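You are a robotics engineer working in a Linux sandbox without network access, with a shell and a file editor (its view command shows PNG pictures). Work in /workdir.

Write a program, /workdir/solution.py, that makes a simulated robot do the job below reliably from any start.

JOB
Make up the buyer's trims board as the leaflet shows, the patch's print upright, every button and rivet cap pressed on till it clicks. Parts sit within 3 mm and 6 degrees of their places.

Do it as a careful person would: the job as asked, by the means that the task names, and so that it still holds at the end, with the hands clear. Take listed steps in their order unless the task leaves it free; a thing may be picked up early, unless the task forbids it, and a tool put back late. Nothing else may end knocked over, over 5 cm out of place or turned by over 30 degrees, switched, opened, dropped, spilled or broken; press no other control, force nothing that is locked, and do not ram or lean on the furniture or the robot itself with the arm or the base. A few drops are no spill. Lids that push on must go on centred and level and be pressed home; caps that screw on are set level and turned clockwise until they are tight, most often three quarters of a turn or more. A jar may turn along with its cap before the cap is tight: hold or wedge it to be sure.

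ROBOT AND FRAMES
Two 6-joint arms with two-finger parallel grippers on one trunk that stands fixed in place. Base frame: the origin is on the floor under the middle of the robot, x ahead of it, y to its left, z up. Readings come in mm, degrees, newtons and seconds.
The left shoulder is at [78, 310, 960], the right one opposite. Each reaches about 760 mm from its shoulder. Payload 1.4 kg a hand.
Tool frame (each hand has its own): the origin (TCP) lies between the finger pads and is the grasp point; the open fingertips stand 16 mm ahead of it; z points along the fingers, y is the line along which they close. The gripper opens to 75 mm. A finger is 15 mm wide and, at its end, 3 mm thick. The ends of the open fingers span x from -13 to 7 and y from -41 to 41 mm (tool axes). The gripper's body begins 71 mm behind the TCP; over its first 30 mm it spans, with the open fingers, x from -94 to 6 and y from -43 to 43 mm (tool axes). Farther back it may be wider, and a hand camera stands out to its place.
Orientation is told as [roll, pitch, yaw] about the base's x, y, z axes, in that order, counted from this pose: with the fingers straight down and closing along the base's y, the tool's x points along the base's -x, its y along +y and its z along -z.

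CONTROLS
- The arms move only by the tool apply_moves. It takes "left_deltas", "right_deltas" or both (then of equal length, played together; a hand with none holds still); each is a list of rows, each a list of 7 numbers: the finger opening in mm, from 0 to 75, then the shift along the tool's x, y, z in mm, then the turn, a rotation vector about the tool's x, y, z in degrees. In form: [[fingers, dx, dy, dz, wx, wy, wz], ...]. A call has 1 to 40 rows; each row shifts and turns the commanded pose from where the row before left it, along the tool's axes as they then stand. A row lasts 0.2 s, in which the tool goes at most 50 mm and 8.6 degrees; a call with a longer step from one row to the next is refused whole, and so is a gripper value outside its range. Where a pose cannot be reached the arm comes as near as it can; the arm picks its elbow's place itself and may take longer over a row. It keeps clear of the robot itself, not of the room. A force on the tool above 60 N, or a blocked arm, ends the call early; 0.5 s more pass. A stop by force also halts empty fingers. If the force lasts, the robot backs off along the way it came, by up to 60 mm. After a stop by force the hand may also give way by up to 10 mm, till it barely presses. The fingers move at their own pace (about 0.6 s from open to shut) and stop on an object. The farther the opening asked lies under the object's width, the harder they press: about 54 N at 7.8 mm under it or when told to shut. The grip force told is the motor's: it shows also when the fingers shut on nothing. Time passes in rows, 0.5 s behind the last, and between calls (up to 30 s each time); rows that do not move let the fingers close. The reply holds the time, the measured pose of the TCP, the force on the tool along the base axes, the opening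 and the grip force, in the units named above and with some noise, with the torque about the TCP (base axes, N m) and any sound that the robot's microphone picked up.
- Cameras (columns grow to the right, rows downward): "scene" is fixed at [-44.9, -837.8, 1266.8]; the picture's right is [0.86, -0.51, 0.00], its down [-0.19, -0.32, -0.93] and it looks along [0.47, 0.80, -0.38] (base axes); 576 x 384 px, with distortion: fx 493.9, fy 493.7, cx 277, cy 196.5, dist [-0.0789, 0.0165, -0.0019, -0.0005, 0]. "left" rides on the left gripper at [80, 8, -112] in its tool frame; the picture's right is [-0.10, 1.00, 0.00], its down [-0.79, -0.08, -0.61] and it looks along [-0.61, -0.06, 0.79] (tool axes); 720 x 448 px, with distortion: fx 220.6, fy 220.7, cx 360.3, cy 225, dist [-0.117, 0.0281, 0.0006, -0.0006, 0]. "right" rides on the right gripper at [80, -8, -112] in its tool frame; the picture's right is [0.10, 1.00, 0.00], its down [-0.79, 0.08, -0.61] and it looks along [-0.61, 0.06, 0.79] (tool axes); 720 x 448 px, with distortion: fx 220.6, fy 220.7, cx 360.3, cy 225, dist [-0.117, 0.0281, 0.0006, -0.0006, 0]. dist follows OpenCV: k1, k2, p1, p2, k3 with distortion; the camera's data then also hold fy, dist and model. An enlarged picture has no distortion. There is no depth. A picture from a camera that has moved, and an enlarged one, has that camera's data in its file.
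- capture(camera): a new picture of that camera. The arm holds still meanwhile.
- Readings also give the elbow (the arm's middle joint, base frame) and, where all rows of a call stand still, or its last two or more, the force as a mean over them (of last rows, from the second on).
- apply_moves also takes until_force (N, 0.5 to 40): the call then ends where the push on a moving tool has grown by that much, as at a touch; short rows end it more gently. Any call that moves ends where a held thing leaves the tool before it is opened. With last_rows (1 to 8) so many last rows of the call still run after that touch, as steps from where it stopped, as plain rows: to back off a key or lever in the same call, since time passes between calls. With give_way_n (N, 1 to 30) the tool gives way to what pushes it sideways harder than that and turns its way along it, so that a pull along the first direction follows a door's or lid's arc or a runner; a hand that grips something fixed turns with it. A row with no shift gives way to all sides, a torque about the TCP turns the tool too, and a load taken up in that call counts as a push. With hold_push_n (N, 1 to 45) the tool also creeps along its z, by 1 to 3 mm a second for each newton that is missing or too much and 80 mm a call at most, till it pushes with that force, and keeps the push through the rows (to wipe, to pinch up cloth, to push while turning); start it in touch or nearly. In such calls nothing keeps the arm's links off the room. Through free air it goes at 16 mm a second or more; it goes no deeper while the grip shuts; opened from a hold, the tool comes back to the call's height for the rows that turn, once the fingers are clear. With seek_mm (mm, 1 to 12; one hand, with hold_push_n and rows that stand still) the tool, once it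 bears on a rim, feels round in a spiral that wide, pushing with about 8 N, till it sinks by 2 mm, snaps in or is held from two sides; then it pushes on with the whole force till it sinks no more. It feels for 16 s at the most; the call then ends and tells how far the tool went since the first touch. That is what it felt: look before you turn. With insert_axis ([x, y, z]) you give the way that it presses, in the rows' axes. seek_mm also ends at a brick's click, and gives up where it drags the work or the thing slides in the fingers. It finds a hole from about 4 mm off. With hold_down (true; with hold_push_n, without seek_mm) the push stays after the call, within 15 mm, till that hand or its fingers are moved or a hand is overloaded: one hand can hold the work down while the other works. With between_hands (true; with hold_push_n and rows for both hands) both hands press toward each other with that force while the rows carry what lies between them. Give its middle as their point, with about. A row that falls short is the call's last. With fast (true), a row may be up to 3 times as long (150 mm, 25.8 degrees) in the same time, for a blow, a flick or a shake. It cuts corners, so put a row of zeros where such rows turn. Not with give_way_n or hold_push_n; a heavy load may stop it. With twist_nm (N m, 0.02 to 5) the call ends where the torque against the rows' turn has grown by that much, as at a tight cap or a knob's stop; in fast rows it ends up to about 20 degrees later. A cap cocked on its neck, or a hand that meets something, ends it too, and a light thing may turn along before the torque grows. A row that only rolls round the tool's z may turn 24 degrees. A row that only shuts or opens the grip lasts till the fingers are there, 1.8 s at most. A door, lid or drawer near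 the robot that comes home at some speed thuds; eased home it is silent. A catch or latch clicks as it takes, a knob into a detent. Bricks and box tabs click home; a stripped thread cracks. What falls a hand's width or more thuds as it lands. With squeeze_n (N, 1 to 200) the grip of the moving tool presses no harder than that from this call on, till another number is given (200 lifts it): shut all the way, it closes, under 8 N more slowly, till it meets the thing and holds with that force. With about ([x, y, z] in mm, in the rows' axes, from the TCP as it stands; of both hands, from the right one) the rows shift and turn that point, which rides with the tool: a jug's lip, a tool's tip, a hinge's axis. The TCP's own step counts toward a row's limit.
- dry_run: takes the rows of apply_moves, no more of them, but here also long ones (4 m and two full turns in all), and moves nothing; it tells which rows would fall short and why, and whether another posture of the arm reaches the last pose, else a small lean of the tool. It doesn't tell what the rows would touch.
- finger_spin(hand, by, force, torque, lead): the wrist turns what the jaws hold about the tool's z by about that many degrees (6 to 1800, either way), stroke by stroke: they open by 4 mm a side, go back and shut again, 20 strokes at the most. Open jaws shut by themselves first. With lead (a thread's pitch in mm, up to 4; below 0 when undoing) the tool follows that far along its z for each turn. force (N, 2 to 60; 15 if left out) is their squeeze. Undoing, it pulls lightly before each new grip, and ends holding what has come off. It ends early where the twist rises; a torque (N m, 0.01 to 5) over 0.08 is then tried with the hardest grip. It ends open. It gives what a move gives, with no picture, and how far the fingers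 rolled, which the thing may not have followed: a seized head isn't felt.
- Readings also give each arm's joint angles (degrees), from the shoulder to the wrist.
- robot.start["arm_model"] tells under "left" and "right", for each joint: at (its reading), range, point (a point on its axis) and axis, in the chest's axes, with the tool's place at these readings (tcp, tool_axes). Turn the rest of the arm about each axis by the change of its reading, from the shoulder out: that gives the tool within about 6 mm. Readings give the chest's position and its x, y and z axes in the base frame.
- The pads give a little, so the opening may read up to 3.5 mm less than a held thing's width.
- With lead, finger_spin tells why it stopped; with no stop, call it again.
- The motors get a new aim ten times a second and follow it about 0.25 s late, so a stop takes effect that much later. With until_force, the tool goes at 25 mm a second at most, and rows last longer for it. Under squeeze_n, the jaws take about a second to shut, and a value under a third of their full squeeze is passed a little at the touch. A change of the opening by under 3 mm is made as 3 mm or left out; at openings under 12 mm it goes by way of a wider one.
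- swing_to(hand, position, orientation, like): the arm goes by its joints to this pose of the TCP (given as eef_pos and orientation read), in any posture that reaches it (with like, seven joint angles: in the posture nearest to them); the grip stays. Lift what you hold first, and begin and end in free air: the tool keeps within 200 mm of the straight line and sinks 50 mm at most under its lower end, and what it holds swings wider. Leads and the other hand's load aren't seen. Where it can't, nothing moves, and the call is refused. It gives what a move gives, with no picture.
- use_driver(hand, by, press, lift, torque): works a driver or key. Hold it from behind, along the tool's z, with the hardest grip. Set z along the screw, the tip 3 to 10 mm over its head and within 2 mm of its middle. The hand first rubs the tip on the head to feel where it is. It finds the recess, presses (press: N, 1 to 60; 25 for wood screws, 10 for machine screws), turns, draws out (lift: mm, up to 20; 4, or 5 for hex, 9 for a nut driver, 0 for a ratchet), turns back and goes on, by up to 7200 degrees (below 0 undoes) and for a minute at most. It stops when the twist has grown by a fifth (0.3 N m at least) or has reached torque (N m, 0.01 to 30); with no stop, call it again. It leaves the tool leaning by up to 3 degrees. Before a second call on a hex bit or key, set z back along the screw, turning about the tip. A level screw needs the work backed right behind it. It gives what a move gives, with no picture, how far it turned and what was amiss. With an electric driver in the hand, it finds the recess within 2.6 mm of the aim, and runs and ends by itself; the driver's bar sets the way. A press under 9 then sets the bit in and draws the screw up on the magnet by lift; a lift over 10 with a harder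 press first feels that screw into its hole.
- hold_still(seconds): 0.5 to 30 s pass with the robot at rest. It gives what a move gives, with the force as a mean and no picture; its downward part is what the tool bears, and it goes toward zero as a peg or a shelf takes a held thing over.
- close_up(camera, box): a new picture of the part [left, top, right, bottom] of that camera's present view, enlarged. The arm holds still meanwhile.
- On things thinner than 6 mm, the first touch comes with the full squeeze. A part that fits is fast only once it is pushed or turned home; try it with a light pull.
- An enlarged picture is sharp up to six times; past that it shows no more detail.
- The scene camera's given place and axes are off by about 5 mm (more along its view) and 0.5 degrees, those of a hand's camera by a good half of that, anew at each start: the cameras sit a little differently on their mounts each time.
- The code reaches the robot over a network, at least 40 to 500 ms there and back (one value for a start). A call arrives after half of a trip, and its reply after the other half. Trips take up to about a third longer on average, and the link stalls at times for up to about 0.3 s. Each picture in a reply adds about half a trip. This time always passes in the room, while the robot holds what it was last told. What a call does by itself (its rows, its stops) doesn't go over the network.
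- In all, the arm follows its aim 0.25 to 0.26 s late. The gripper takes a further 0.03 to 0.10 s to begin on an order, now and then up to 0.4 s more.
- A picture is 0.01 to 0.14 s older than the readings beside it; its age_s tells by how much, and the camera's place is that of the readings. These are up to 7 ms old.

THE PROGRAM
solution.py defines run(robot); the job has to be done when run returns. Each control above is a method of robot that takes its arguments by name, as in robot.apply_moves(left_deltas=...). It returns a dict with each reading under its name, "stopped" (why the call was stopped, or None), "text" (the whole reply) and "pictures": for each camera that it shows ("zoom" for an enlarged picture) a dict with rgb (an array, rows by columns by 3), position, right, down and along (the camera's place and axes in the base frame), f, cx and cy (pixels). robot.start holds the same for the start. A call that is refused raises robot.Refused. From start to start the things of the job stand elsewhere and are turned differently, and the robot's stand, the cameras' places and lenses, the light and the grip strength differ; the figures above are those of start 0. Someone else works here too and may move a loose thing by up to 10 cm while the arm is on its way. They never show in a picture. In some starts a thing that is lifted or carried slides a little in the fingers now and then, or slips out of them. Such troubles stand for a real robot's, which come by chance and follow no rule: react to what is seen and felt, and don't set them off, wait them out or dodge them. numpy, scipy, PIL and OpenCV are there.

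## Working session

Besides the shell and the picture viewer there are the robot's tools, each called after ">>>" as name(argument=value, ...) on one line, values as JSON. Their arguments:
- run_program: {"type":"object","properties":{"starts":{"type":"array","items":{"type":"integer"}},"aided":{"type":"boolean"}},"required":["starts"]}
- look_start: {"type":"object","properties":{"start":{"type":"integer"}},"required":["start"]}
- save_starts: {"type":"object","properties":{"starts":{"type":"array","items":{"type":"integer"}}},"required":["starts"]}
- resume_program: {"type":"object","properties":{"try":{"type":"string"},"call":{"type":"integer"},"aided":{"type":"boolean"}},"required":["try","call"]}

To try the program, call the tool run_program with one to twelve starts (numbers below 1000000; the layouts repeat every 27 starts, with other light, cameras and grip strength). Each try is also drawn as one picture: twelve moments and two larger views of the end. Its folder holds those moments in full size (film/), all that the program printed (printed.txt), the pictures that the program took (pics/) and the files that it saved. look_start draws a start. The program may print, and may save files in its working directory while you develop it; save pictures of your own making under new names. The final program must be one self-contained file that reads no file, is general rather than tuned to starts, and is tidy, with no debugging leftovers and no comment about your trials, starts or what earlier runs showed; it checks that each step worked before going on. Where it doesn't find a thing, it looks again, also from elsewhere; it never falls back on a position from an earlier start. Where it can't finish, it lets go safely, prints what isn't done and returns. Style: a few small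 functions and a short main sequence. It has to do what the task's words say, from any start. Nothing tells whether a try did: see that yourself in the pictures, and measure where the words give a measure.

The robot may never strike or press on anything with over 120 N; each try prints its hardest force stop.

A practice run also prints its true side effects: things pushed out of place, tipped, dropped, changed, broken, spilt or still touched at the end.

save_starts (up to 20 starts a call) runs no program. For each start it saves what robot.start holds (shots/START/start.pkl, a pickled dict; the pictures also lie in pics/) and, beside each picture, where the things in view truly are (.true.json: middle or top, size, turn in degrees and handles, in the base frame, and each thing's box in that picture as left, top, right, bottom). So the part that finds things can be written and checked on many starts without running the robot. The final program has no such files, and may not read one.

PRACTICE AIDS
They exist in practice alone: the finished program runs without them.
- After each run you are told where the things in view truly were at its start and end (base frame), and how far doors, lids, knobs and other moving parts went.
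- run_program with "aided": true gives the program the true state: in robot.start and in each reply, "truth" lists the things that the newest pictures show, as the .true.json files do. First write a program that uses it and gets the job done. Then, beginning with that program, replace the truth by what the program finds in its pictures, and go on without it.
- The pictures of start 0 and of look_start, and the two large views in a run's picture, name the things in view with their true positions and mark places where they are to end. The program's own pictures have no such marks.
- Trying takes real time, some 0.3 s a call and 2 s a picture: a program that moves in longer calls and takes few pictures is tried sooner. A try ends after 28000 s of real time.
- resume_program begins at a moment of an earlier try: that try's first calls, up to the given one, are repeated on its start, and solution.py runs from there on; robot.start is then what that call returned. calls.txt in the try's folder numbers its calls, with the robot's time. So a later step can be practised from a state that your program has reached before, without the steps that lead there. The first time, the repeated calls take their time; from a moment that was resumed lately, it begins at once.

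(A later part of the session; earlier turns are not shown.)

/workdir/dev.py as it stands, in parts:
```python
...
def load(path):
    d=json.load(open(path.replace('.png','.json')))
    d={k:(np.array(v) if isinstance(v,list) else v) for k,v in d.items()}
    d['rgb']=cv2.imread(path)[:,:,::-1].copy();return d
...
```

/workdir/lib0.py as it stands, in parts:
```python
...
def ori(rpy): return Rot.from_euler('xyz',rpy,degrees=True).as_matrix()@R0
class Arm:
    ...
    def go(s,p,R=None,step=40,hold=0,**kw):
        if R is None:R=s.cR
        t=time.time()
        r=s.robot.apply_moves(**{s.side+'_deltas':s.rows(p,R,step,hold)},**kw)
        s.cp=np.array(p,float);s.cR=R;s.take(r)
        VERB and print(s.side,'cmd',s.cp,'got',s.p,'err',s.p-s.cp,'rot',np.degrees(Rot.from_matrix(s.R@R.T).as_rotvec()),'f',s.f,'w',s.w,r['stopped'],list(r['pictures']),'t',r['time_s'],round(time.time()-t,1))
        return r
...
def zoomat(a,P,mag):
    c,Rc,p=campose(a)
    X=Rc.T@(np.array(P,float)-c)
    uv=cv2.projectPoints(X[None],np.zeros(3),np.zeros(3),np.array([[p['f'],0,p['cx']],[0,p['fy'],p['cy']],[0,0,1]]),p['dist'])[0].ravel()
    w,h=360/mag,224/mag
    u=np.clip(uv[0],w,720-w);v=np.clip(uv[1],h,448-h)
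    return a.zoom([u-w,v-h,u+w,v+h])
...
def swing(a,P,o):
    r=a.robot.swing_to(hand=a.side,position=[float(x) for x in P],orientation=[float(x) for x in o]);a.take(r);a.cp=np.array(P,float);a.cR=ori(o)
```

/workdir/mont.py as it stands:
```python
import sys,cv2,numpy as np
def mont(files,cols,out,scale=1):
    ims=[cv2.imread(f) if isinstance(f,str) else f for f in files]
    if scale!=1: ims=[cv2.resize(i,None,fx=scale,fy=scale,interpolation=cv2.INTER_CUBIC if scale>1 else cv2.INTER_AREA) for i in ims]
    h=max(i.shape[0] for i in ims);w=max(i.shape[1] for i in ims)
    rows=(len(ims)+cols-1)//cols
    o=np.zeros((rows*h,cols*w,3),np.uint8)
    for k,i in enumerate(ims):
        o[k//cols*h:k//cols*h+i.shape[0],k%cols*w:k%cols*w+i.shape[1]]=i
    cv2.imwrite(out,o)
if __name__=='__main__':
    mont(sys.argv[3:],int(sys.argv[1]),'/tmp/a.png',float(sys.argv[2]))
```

View /tmp/a.png

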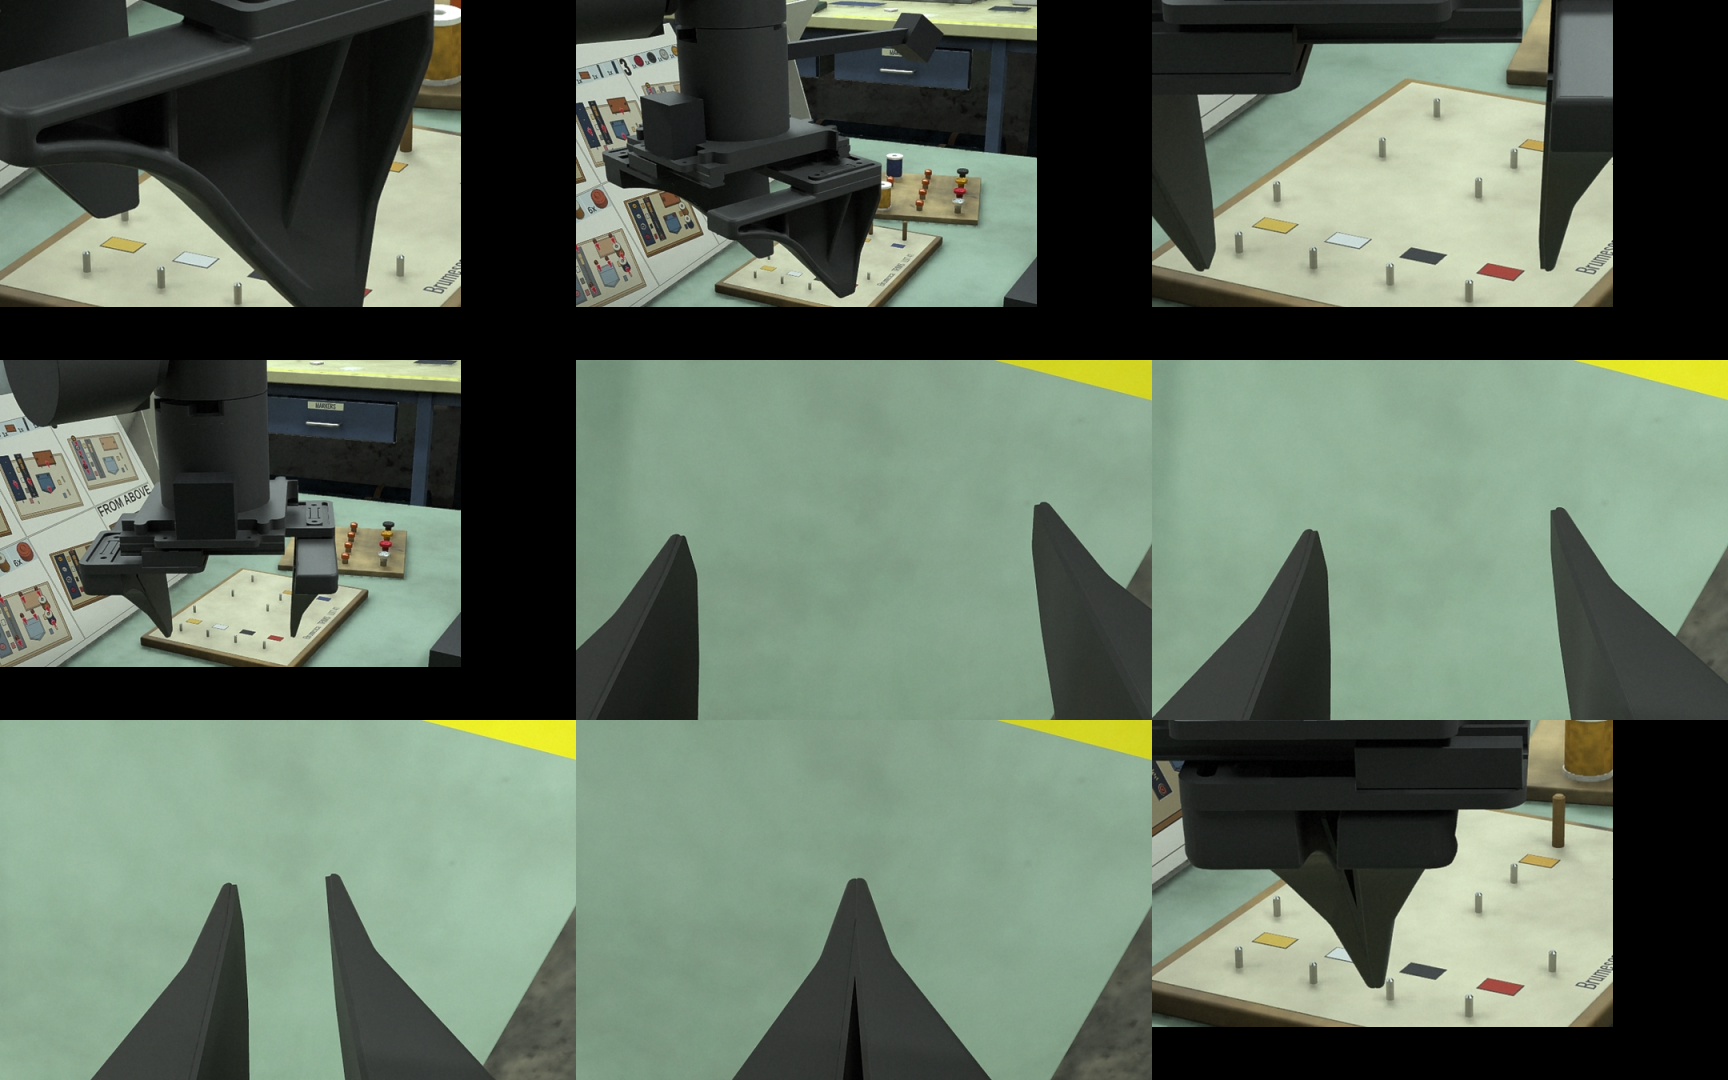

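```bash
cd /workdir && cat > main0.py <<'E'
def lookpose(side,T,D=230,off=12,tilt=None,dyaw=0):
    b=np.array([60,300 if side=='left' else -300]);d=np.array(T[:2])-b;yaw=np.degrees(np.arctan2(d[1],d[0]))+dyaw;r=np.hypot(*d)
    if tilt is None: tilt=float(np.clip((r-380)/8,0,30))
    R=ori([0,-tilt,yaw]);ray=R@[-np.sin(np.radians(off)),0,np.cos(np.radians(off))]
    return np.array(T)-ray*D-R@[80,0,-112],R,[0,-tilt,yaw]
def run(robot):
    L=Arm(robot,'left');Rr=Arm(robot,'right');log={};truth={}
    def keep(r):
        for t in r.get('truth',[]) if isinstance(r.get('truth'),list) else r.get('truth',{}).get('things',[]): truth[(t['name'],tuple(t['centre']))]=t
    keep(robot.start)
    def z(a,b):
        r=robot.close_up(camera=a.side,box=b);keep(r);return r['pictures']['zoom']
    def tiles(a,name,bs):
        a.go(a.cp,hold=3)
        log[name]=[z(a,b) for b in bs]
    swing(Rr,[330,-260,1060],[0,-22,0]);swing(L,[330,260,1060],[0,-22,0])
    for a in (L,Rr):
        tiles(a,'wide'+a.side,([0,0,720,448],[180,0,540,224]))
        log['tips'+a.side]=[zoomat(a,a.p+a.R@[7,s*37.5,14],6) for s in(-1,1)]+[a.p,a.R,a.w]
    by={}
    for (n,c),t in truth.items(): by.setdefault(n,[]).append(t)
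    for a,n in ((Rr,'rivet cap'),(L,'zip sample'),(L,'trims board')):
        T=np.mean([t['centre'] for t in by[n]],0)
        P,R,o=lookpose(a.side,T,290)
        try: swing(a,P,o)
        except robot.Refused as e: print('refused',n,P,o);continue
        a.go(a.cp,hold=3);log[n]=[zoomat(a,T,1.6)]
        if a is Rr: swing(Rr,[330,-260,1060],[0,-22,0])
    if abs(by['trims board'][0]['yaw']-161)<2:
        for n in ('button fly sample','zip sample','waistband patch','pocket sample'):
            T=np.array(by[n][0]['centre'])
            for k,(tl,dy,off) in enumerate(((15,0,5),(22,25,22),(22,-25,22))):
                P,R,o=lookpose('left',T,205,off,tl,dy);L.go(P,R,hold=4);log[n,k]=[zoomat(L,T,1.7),zoomat(L,T,3.3 if 'p' in n[:1] or 'w' in n[:1] else 2.4)]
        swing(L,[330,260,1060],[0,-22,0])
        for j,T in enumerate(([460,-158,770],[534,-245,769],[588,-234,775])):
            T=np.array(T,float)
            for k,(tl,off,D) in enumerate(((5,15,200),(20,25,220),(38,27,230))):
                P,R,o=lookpose('right',T,D,off,tl,0);P[2]=max(P[2],815);Rr.go(P,R,hold=4);log['round',j,k]=[zoomat(Rr,T,1.5),zoomat(Rr,T,6)]
    log['truth']=list(truth.values())
    pickle.dump(log,open('survey.pkl','wb'))
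E
cat lib0.py main0.py > solution.py
```

```text
(no output)
```

>>> run_program(starts=[28,30,33,34,36,41,45,50], aided=true)

```text
start 28: the program ran to its end; ended at 74 s after 86 calls; force stops 0; side effects: none; picture: runs/015_start28/film.png
truly, at the start (base frame, mm): trims board middle [448.0, 88.0, 767.0], turned 161.0 degrees; button fly sample middle [538.0, 478.0, 767.0], turned -84.0 degrees; zip sample middle [545.0, 413.0, 769.0], turned -84.0 degrees; waistband patch middle [605.0, 335.0, 767.0], turned -84.0 degrees; pocket sample middle [511.0, 325.0, 767.0], turned -84.0 degrees; sample spool middle [558.0, -87.0, 775.0], turned -79.0 degrees; sample spool middle [588.0, -234.0, 775.0], turned -79.0 degrees; fly button middle [470.0, -207.0, 770.0], turned -79.0 degrees; fly button middle [450.0, -109.0, 770.0], turned -79.0 degrees; fly button middle [480.0, -256.0, 770.0], turned -79.0 degrees; fly button middle [460.0, -158.0, 770.0], turned -79.0 degrees; sample rest middle [547.0, 393.0, 756.0], turned -84.0 degrees
truly, at the end (base frame, mm): trims board middle [448.0, 88.0, 767.0], turned 161.0 degrees; button fly sample middle [538.0, 478.0, 767.0], turned -84.0 degrees; zip sample middle [545.0, 413.0, 769.0], turned -84.0 degrees; waistband patch middle [605.0, 335.0, 767.0], turned -84.0 degrees; pocket sample middle [511.0, 325.0, 767.0], turned -84.0 degrees; sample spool middle [558.0, -87.0, 775.0], turned -79.0 degrees; sample spool middle [588.0, -234.0, 775.0], turned -79.0 degrees; fly button middle [470.0, -207.0, 770.0], turned -79.0 degrees; fly button middle [450.0, -109.0, 770.0], turned -79.0 degrees; fly button middle [480.0, -256.0, 770.0], turned -79.0 degrees; fly button middle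 [460.0, -158.0, 770.0], turned -79.0 degrees; rivet cap middle [504.0, -98.0, 769.0], turned -79.0 degrees; rivet cap middle [514.0, -147.0, 769.0], turned -79.0 degrees; rivet cap middle [524.0, -196.0, 769.0], turned -79.0 degrees; rivet cap middle [534.0, -245.0, 769.0], turned -79.0 degrees; rivet cap middle [568.0, -136.0, 769.0], turned -79.0 degrees

start 30: the program ran to its end; ended at 20 s after 22 calls; force stops 0; side effects: none; picture: runs/015_start30/film.png
truly, at the start (base frame, mm): trims board middle [590.0, -61.0, 750.0], turned -93.0 degrees; button fly sample middle [549.0, 328.0, 750.0], turned -85.0 degrees; zip sample middle [555.0, 263.0, 752.0], turned -85.0 degrees; waistband patch middle [613.0, 184.0, 750.0], turned -85.0 degrees; pocket sample middle [521.0, 176.0, 750.0], turned -85.0 degrees; sample spool middle [549.0, -286.0, 758.0], turned -93.0 degrees; sample spool middle [540.0, -436.0, 758.0], turned -93.0 degrees; fly button middle [433.0, -380.0, 753.0], turned -93.0 degrees; fly button middle [439.0, -280.0, 753.0], turned -93.0 degrees; fly button middle [430.0, -430.0, 753.0], turned -93.0 degrees; fly button middle [436.0, -330.0, 753.0], turned -93.0 degrees; rivet cap middle [494.0, -283.0, 752.0], turned -93.0 degrees; rivet cap middle [491.0, -333.0, 752.0], turned -93.0 degrees; rivet cap middle [488.0, -383.0, 752.0], turned -93.0 degrees; rivet cap middle [485.0, -433.0, 752.0], turned -93.0 degrees; rivet cap middle [546.0, -336.0, 752.0], turned -93.0 degrees
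truly, at the end (base frame, mm): trims board middle [590.0, -61.0, 750.0], turned -93.0 degrees; button fly sample middle [549.0, 328.0, 750.0], turned -85.0 degrees; zip sample middle [555.0, 263.0, 752.0], turned -85.0 degrees; waistband patch middle [613.0, 184.0, 750.0], turned -85.0 degrees; pocket sample middle [521.0, 176.0, 750.0], turned -85.0 degrees; sample spool middle [549.0, -286.0, 758.0], turned -93.0 degrees; sample spool middle [540.0, -436.0, 758.0], turned -93.0 degrees; fly button middle [433.0, -380.0, 753.0], turned -93.0 degrees; fly button middle [439.0, -280.0, 753.0], turned -93.0 degrees; fly button middle [430.0, -430.0, 753.0], turned -93.0 degrees; fly button middle [436.0, -330.0, 753.0], turned -93.0 degrees; rivet cap middle [494.0, -283.0, 752.0], turned -93.0 degrees; rivet cap middle [491.0, -333.0, 752.0], turned -93.0 degrees; rivet cap middle [488.0, -383.0, 752.0], turned -93.0 degrees; rivet cap middle [485.0, -433.0, 752.0], turned -93.0 degrees; rivet cap middle [546.0, -336.0, 752.0], turned -93.0 degrees

start 33: the program ran to its end; ended at 16 s after 22 calls; force stops 0; side effects: none; picture: runs/015_start33/film.png
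truly, at the start (base frame, mm): trims board middle [520.0, 43.0, 760.0], turned 147.0 degrees; button fly sample middle [581.0, 398.0, 760.0], turned -113.0 degrees; zip sample middle [555.0, 338.0, 762.0], turned -113.0 degrees; waistband patch middle [571.0, 240.0, 760.0], turned -113.0 degrees; pocket sample middle [484.0, 277.0, 760.0], turned -113.0 degrees; sample spool middle [441.0, -151.0, 768.0], turned -87.0 degrees; sample spool middle [450.0, -300.0, 768.0], turned -87.0 degrees; fly button middle [337.0, -257.0, 764.0], turned -87.0 degrees; fly button middle [331.0, -157.0, 764.0], turned -87.0 degrees; fly button middle [340.0, -307.0, 764.0], turned -87.0 degrees; fly button middle [334.0, -207.0, 764.0], turned -87.0 degrees; rivet cap middle [386.0, -154.0, 763.0], turned -87.0 degrees; rivet cap middle [389.0, -204.0, 763.0], turned -87.0 degrees; rivet cap middle [392.0, -254.0, 763.0], turned -87.0 degrees; rivet cap middle [395.0, -304.0, 763.0], turned -87.0 degrees; rivet board middle [395.0, -229.0, 751.0], turned -87.0 degrees
truly, at the end (base frame, mm): trims board middle [520.0, 43.0, 760.0], turned 147.0 degrees; button fly sample middle [581.0, 398.0, 760.0], turned -113.0 degrees; zip sample middle [555.0, 338.0, 762.0], turned -113.0 degrees; waistband patch middle [571.0, 240.0, 760.0], turned -113.0 degrees; pocket sample middle [484.0, 277.0, 760.0], turned -113.0 degrees; sample spool middle [441.0, -151.0, 768.0], turned -87.0 degrees; sample spool middle [450.0, -300.0, 768.0], turned -87.0 degrees; fly button middle [337.0, -257.0, 764.0], turned -87.0 degrees; fly button middle [331.0, -157.0, 764.0], turned -87.0 degrees; fly button middle [340.0, -307.0, 764.0], turned -87.0 degrees; fly button middle [334.0, -207.0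, 764.0], turned -87.0 degrees; rivet cap middle [386.0, -154.0, 763.0], turned -87.0 degrees; rivet cap middle [389.0, -204.0, 763.0], turned -87.0 degrees; rivet cap middle [392.0, -254.0, 763.0], turned -87.0 degrees; rivet cap middle [395.0, -304.0, 763.0], turned -87.0 degrees; rivet cap middle [444.0, -201.0, 763.0], turned -87.0 degrees

start 34: the program ran to its end; ended at 16 s after 22 calls; force stops 0; side effects: none; picture: runs/015_start34/film.png
truly, at the start (base frame, mm): trims board middle [531.0, 94.0, 753.0], turned -95.0 degrees; button fly sample middle [561.0, 466.0, 753.0], turned -84.0 degrees; zip sample middle [568.0, 402.0, 755.0], turned -84.0 degrees; waistband patch middle [629.0, 324.0, 753.0], turned -84.0 degrees; pocket sample middle [535.0, 314.0, 753.0], turned -84.0 degrees; sample spool middle [586.0, -131.0, 761.0], turned -115.0 degrees; sample spool middle [523.0, -267.0, 761.0], turned -115.0 degrees; fly button middle [444.0, -175.0, 756.0], turned -115.0 degrees; fly button middle [486.0, -85.0, 756.0], turned -115.0 degrees; fly button middle [423.0, -221.0, 756.0], turned -115.0 degrees; fly button middle [465.0, -130.0, 756.0], turned -115.0 degrees; rivet cap middle [536.0, -108.0, 755.0], turned -115.0 degrees; rivet cap middle [515.0, -153.0, 755.0], turned -115.0 degrees; rivet cap middle [494.0, -199.0, 755.0], turned -115.0 degrees; rivet cap middle [473.0, -244.0, 755.0], turned -115.0 degrees; rivet cap middle [565.0, -176.0, 755.0], turned -115.0 degrees
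truly, at the end (base frame, mm): trims board middle [531.0, 94.0, 753.0], turned -95.0 degrees; button fly sample middle [561.0, 466.0, 753.0], turned -84.0 degrees; zip sample middle [568.0, 402.0, 755.0], turned -84.0 degrees; waistband patch middle [629.0, 324.0, 753.0], turned -84.0 degrees; pocket sample middle [535.0, 314.0, 753.0], turned -84.0 degrees; sample spool middle [586.0, -131.0, 761.0], turned -115.0 degrees; sample spool middle [523.0, -267.0, 761.0], turned -115.0 degrees; fly button middle [444.0, -175.0, 756.0], turned -115.0 degrees; fly button middle [486.0, -85.0, 756.0], turned -115.0 degrees; fly button middle [423.0, -221.0, 756.0], turned -115.0 degrees; fly button middle [465.0, -130.0, 756.0], turned -115.0 degrees; rivet cap middle [536.0, -108.0, 755.0], turned -115.0 degrees; rivet cap middle [515.0, -153.0, 755.0], turned -115.0 degrees; rivet cap middle [494.0, -199.0, 755.0], turned -115.0 degrees; rivet cap middle [473.0, -244.0, 755.0], turned -115.0 degrees; rivet cap middle [565.0, -176.0, 755.0], turned -115.0 degrees

start 36: the program ran to its end; ended at 17 s after 22 calls; force stops 0; side effects: none; picture: runs/015_start36/film.png
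truly, at the start (base frame, mm): trims board middle [352.0, -28.0, 750.0], turned 79.0 degrees; button fly sample middle [540.0, 347.0, 750.0], turned -91.0 degrees; zip sample middle [539.0, 282.0, 752.0], turned -91.0 degrees; waistband patch middle [589.0, 197.0, 750.0], turned -91.0 degrees; pocket sample middle [496.0, 199.0, 750.0], turned -91.0 degrees; sample spool middle [444.0, -244.0, 758.0], turned -110.0 degrees; sample spool middle [394.0, -385.0, 758.0], turned -110.0 degrees; fly button middle [307.0, -301.0, 753.0], turned -110.0 degrees; fly button middle [341.0, -207.0, 753.0], turned -110.0 degrees; fly button middle [290.0, -348.0, 753.0], turned -110.0 degrees; fly button middle [324.0, -254.0, 753.0], turned -110.0 degrees; rivet cap middle [376.0, -273.0, 752.0], turned -110.0 degrees; rivet cap middle [359.0, -320.0, 752.0], turned -110.0 degrees; rivet cap middle [342.0, -367.0, 752.0], turned -110.0 degrees; rivet board middle [372.0, -298.0, 741.0], turned -110.0 degrees; leaflet middle [689.0, -475.0, 864.0], turned 77.0 degrees
truly, at the end (base frame, mm): trims board middle [352.0, -28.0, 750.0], turned 79.0 degrees; button fly sample middle [540.0, 347.0, 750.0], turned -91.0 degrees; zip sample middle [539.0, 282.0, 752.0], turned -91.0 degrees; waistband patch middle [589.0, 197.0, 750.0], turned -91.0 degrees; pocket sample middle [496.0, 199.0, 750.0], turned -91.0 degrees; sample spool middle [444.0, -244.0, 758.0], turned -110.0 degrees; sample spool middle [394.0, -385.0, 758.0], turned -110.0 degrees; fly button middle [307.0, -301.0, 753.0], turned -110.0 degrees; fly button middle [341.0, -207.0, 753.0], turned -110.0 degrees; fly button middle [290.0, -348.0, 753.0], turned -110.0 degrees; fly button middle [324.0, -254.0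, 753.0], turned -110.0 degrees; rivet cap middle [393.0, -226.0, 752.0], turned -110.0 degrees; rivet cap middle [376.0, -273.0, 752.0], turned -110.0 degrees; rivet cap middle [359.0, -320.0, 752.0], turned -110.0 degrees; rivet cap middle [342.0, -367.0, 752.0], turned -110.0 degrees; rivet cap middle [428.0, -291.0, 752.0], turned -110.0 degrees

start 41: the program ran to its end; ended at 18 s after 22 calls; force stops 0; side effects: none; picture: runs/015_start41/film.png
truly, at the start (base frame, mm): trims board middle [543.0, -37.0, 767.0], turned 89.0 degrees; button fly sample middle [646.0, 337.0, 767.0], turned -103.0 degrees; zip sample middle [631.0, 274.0, 769.0], turned -103.0 degrees; waistband patch middle [663.0, 180.0, 767.0], turned -103.0 degrees; pocket sample middle [570.0, 202.0, 767.0], turned -103.0 degrees; sample spool middle [541.0, -233.0, 775.0], turned -75.0 degrees; sample spool middle [580.0, -377.0, 775.0], turned -75.0 degrees; fly button middle [461.0, -358.0, 770.0], turned -75.0 degrees; fly button middle [435.0, -261.0, 770.0], turned -75.0 degrees; fly button middle [474.0, -406.0, 770.0], turned -75.0 degrees; fly button middle [448.0, -310.0, 770.0], turned -75.0 degrees; rivet cap middle [488.0, -247.0, 769.0], turned -75.0 degrees; rivet cap middle [501.0, -295.0, 769.0], turned -75.0 degrees; rivet cap middle [514.0, -343.0, 769.0], turned -75.0 degrees; rivet cap middle [527.0, -392.0, 769.0], turned -75.0 degrees; rivet cap middle [554.0, -281.0, 769.0], turned -75.0 degrees
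truly, at the end (base frame, mm): trims board middle [543.0, -37.0, 767.0], turned 89.0 degrees; button fly sample middle [646.0, 337.0, 767.0], turned -103.0 degrees; zip sample middle [631.0, 274.0, 769.0], turned -103.0 degrees; waistband patch middle [663.0, 180.0, 767.0], turned -103.0 degrees; pocket sample middle [570.0, 202.0, 767.0], turned -103.0 degrees; sample spool middle [541.0, -233.0, 775.0], turned -75.0 degrees; sample spool middle [580.0, -377.0, 775.0], turned -75.0 degrees; fly button middle [461.0, -358.0, 770.0], turned -75.0 degrees; fly button middle [435.0, -261.0, 770.0], turned -75.0 degrees; fly button middle [474.0, -406.0, 770.0], turned -75.0 degrees; fly button middle [448.0, -310.0, 770.0], turned -75.0 degrees; rivet cap middle [488.0, -247.0, 769.0], turned -75.0 degrees; rivet cap middle [501.0, -295.0, 769.0], turned -75.0 degrees; rivet cap middle [514.0, -343.0, 769.0], turned -75.0 degrees; rivet cap middle [527.0, -392.0, 769.0], turned -75.0 degrees; rivet cap middle [554.0, -281.0, 769.0], turned -75.0 degrees

start 45: the program ran to its end; ended at 16 s after 22 calls; force stops 0; side effects: none; picture: runs/015_start45/film.png
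truly, at the start (base frame, mm): trims board middle [427.0, 149.0, 758.0], turned 13.0 degrees; button fly sample middle [527.0, 528.0, 758.0], turned -106.0 degrees; zip sample middle [510.0, 466.0, 760.0], turned -106.0 degrees; waistband patch middle [537.0, 371.0, 758.0], turned -106.0 degrees; pocket sample middle [447.0, 396.0, 758.0], turned -106.0 degrees; sample spool middle [544.0, -68.0, 766.0], turned -105.0 degrees; sample spool middle [505.0, -212.0, 766.0], turned -105.0 degrees; fly button middle [412.0, -135.0, 762.0], turned -105.0 degrees; fly button middle [438.0, -39.0, 762.0], turned -105.0 degrees; fly button middle [399.0, -184.0, 762.0], turned -105.0 degrees; fly button middle [425.0, -87.0, 762.0], turned -105.0 degrees; rivet board middle [476.0, -127.0, 749.0], turned -105.0 degrees; sample rest middle [504.0, 447.0, 748.0], turned -106.0 degrees
truly, at the end (base frame, mm): trims board middle [427.0, 149.0, 758.0], turned 13.0 degrees; button fly sample middle [527.0, 528.0, 758.0], turned -106.0 degrees; zip sample middle [510.0, 466.0, 760.0], turned -106.0 degrees; waistband patch middle [537.0, 371.0, 758.0], turned -106.0 degrees; pocket sample middle [447.0, 396.0, 758.0], turned -106.0 degrees; sample spool middle [544.0, -68.0, 766.0], turned -105.0 degrees; sample spool middle [505.0, -212.0, 766.0], turned -105.0 degrees; fly button middle [412.0, -135.0, 762.0], turned -105.0 degrees; fly button middle [438.0, -39.0, 762.0], turned -105.0 degrees; fly button middle [399.0, -184.0, 762.0], turned -105.0 degrees; fly button middle [425.0, -87.0, 762.0], turned -105.0 degrees; rivet cap middle [491.0, -53.0, 760.0], turned -105.0 degrees; rivet cap middle [478.0, -102.0, 760.0], turned -105.0 degrees; rivet cap middle [465.0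, -150.0, 760.0], turned -105.0 degrees; rivet cap middle [452.0, -198.0, 760.0], turned -105.0 degrees; rivet cap middle [531.0, -116.0, 760.0], turned -105.0 degrees

start 50: the program ran to its end; ended at 17 s after 22 calls; force stops 0; side effects: none; picture: runs/015_start50/film.png
truly, at the start (base frame, mm): trims board middle [544.0, 129.0, 754.0], turned -95.0 degrees; button fly sample middle [530.0, 506.0, 754.0], turned -92.0 degrees; zip sample middle [528.0, 441.0, 756.0], turned -92.0 degrees; waistband patch middle [577.0, 356.0, 754.0], turned -92.0 degrees; pocket sample middle [482.0, 359.0, 754.0], turned -92.0 degrees; sample spool middle [602.0, -80.0, 762.0], turned -103.0 degrees; sample spool middle [568.0, -226.0, 762.0], turned -103.0 degrees; fly button middle [472.0, -152.0, 758.0], turned -103.0 degrees; fly button middle [495.0, -54.0, 758.0], turned -103.0 degrees; fly button middle [461.0, -200.0, 758.0], turned -103.0 degrees; fly button middle [484.0, -103.0, 758.0], turned -103.0 degrees; rivet board middle [536.0, -141.0, 745.0], turned -103.0 degrees; sample rest middle [527.0, 421.0, 744.0], turned -92.0 degrees
truly, at the end (base frame, mm): trims board middle [544.0, 129.0, 754.0], turned -95.0 degrees; button fly sample middle [530.0, 506.0, 754.0], turned -92.0 degrees; zip sample middle [528.0, 441.0, 756.0], turned -92.0 degrees; waistband patch middle [577.0, 356.0, 754.0], turned -92.0 degrees; pocket sample middle [482.0, 359.0, 754.0], turned -92.0 degrees; sample spool middle [602.0, -80.0, 762.0], turned -103.0 degrees; sample spool middle [568.0, -226.0, 762.0], turned -103.0 degrees; fly button middle [472.0, -152.0, 758.0], turned -103.0 degrees; fly button middle [495.0, -54.0, 758.0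], turned -103.0 degrees; fly button middle [461.0, -200.0, 758.0], turned -103.0 degrees; fly button middle [484.0, -103.0, 758.0], turned -103.0 degrees; rivet cap middle [549.0, -67.0, 757.0], turned -103.0 degrees; rivet cap middle [537.0, -116.0, 757.0], turned -103.0 degrees; rivet cap middle [526.0, -164.0, 757.0], turned -103.0 degrees; rivet cap middle [514.0, -213.0, 757.0], turned -103.0 degrees; rivet cap middle [591.0, -129.0, 757.0], turned -103.0 degrees
```

```bash
cd /workdir
cat > t1.py <<'E'
import pickle,cv2
from mont import mont
L=pickle.load(open('runs/015_start28/survey.pkl','rb'))
ims=[L['round',j,k][1]['rgb'][:,160:560,::-1] for j in range(3) for k in range(3)]
mont(ims,5,'/tmp/a.png',.9)
E
python3 t1.py
```

```text
(no output)
```

View /tmp/a.png

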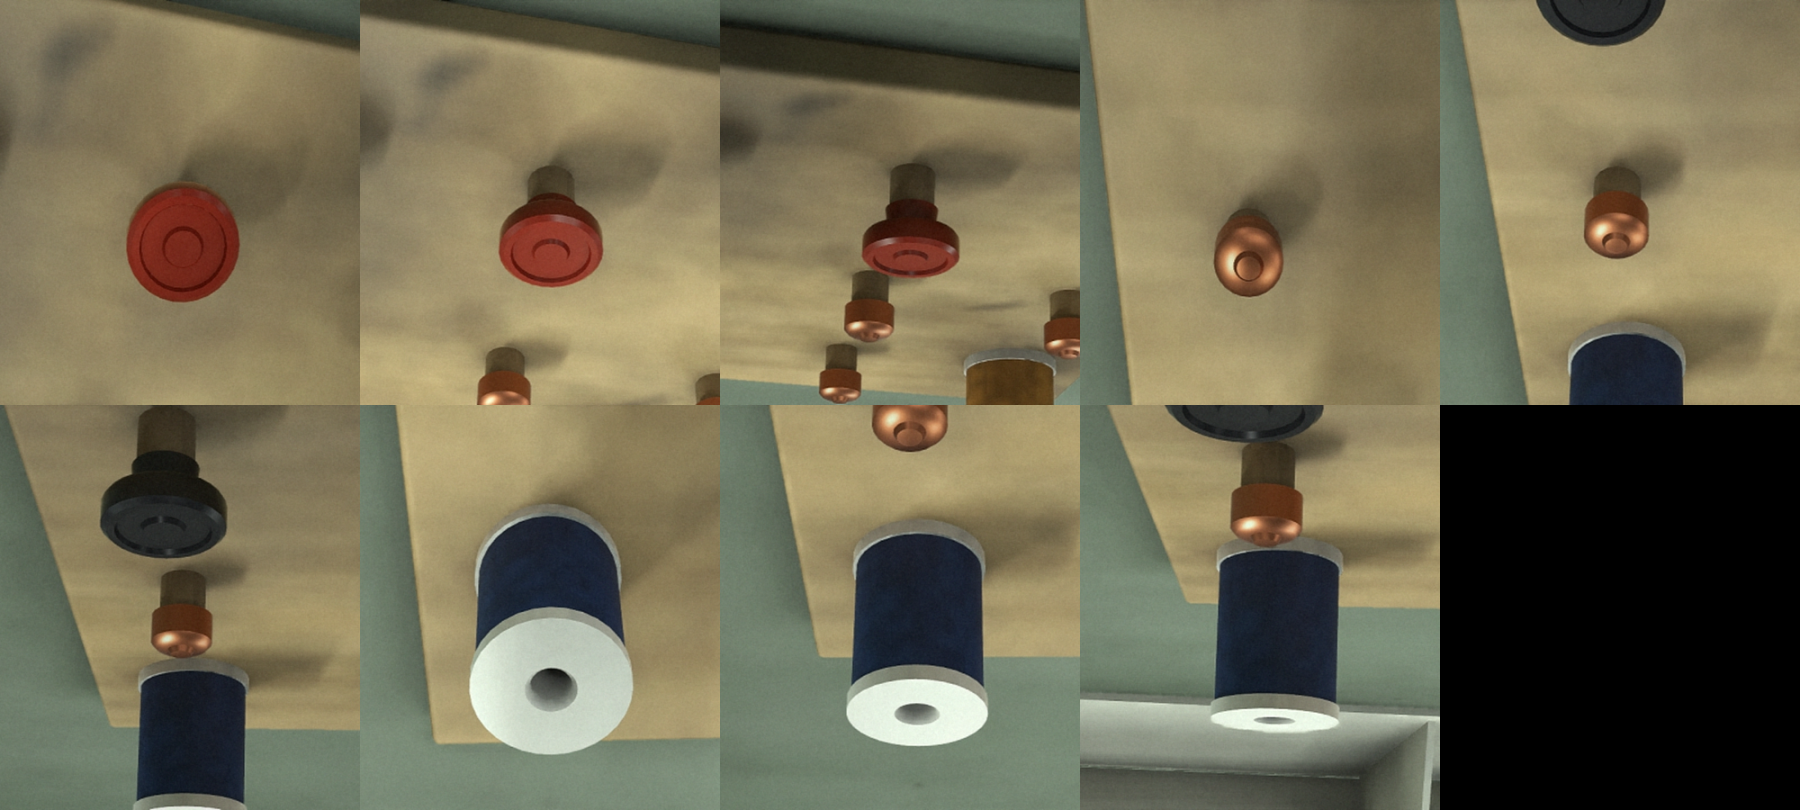

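```bash
mkdir -p /workdir/src && cd /workdir && cat > t1.py <<'E'
import pickle,cv2,numpy as np
from mont import mont
from dev import *
from reach import Rz
L=pickle.load(open('runs/015_start28/survey.pkl','rb'))
print({k:v for k,v in L['zip sample'][0].items() if k!='rgb'})
seen=set()
for t in L['truth']:
    if t['name'] not in seen: seen.add(t['name']);print({k:v for k,v in t.items() if k!='box'})
ims=[L[n,k][1]['rgb'][::-1,::-1,::-1] for n in ('button fly sample','zip sample','waistband patch','pocket sample') for k in (0,1)]
mont(ims,3,'/tmp/a.png',.85)
E
python3 t1.py
```

```text
{'position': array([ 413.3,  390.5, 1027.8]), 'right': array([-0.14,  0.99,  0.03]), 'down': array([0.61, 0.06, 0.79]), 'along': array([ 0.78,  0.13, -0.61]), 'f': 312.3, 'cx': 365.7, 'cy': 361.8, 'age_s': 0.02}
{'name': 'trims board', 'centre': [448.0, 88.0, 767.0], 'size': [256.0, 190.0, 38.0], 'yaw': 161.0, 'tilt': 0, 'foot_top_z': [748.0, 786.0]}
{'name': 'button fly sample', 'centre': [538.0, 478.0, 767.0], 'size': [40.0, 150.0, 4.0], 'yaw': -84.0, 'tilt': 0, 'foot_top_z': [765.0, 769.0]}
{'name': 'zip sample', 'centre': [545.0, 413.0, 769.0], 'size': [28.0, 150.0, 8.0], 'yaw': -84.0, 'tilt': 0, 'foot_top_z': [765.0, 773.0]}
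{'name': 'waistband patch', 'centre': [605.0, 335.0, 767.0], 'size': [75.0, 50.0, 4.0], 'yaw': -84.0, 'tilt': 0, 'foot_top_z': [765.0, 769.0]}
{'name': 'pocket sample', 'centre': [511.0, 325.0, 767.0], 'size': [56.0, 69.0, 4.0], 'yaw': -84.0, 'tilt': 0, 'foot_top_z': [765.0, 769.0]}
{'name': 'sample spool', 'centre': [558.0, -87.0, 775.0], 'size': [27.0, 27.0, 36.0], 'yaw': -79.0, 'tilt': 0, 'foot_top_z': [757.0, 793.0]}
{'name': 'fly button', 'centre': [470.0, -207.0, 770.0], 'size': [19.0, 19.0, 11.0], 'yaw': -79.0, 'tilt': 0, 'foot_top_z': [765.0, 775.0]}
{'name': 'sample rest', 'centre': [547.0, 393.0, 756.0], 'size': [225.0, 190.0, 17.0], 'yaw': -84.0, 'tilt': 0, 'foot_top_z': [748.0, 765.0]}
{'name': 'rivet cap', 'centre': [504.0, -98.0, 769.0], 'size': [12.0, 12.0, 8.0], 'yaw': -79.0, 'tilt': 0, 'foot_top_z': [765.0, 773.0]}
```

View /tmp/a.png

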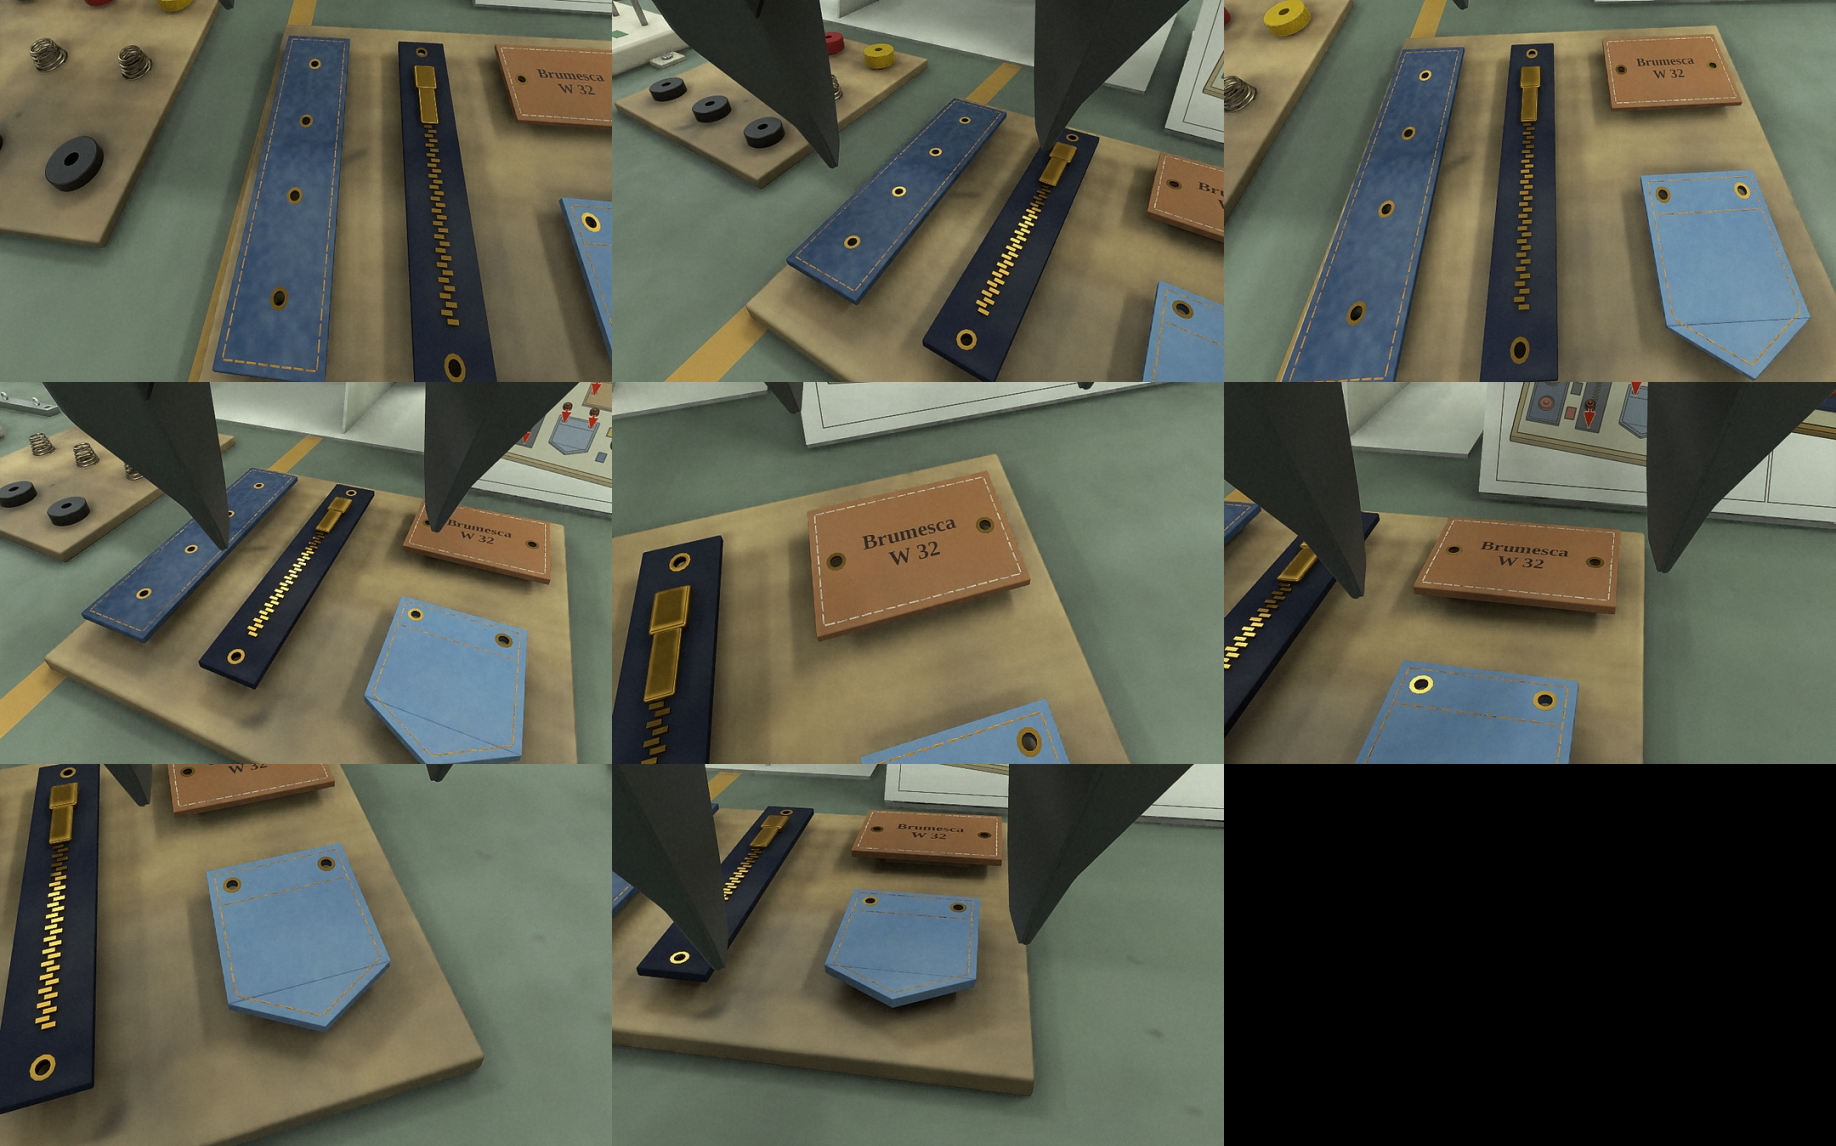

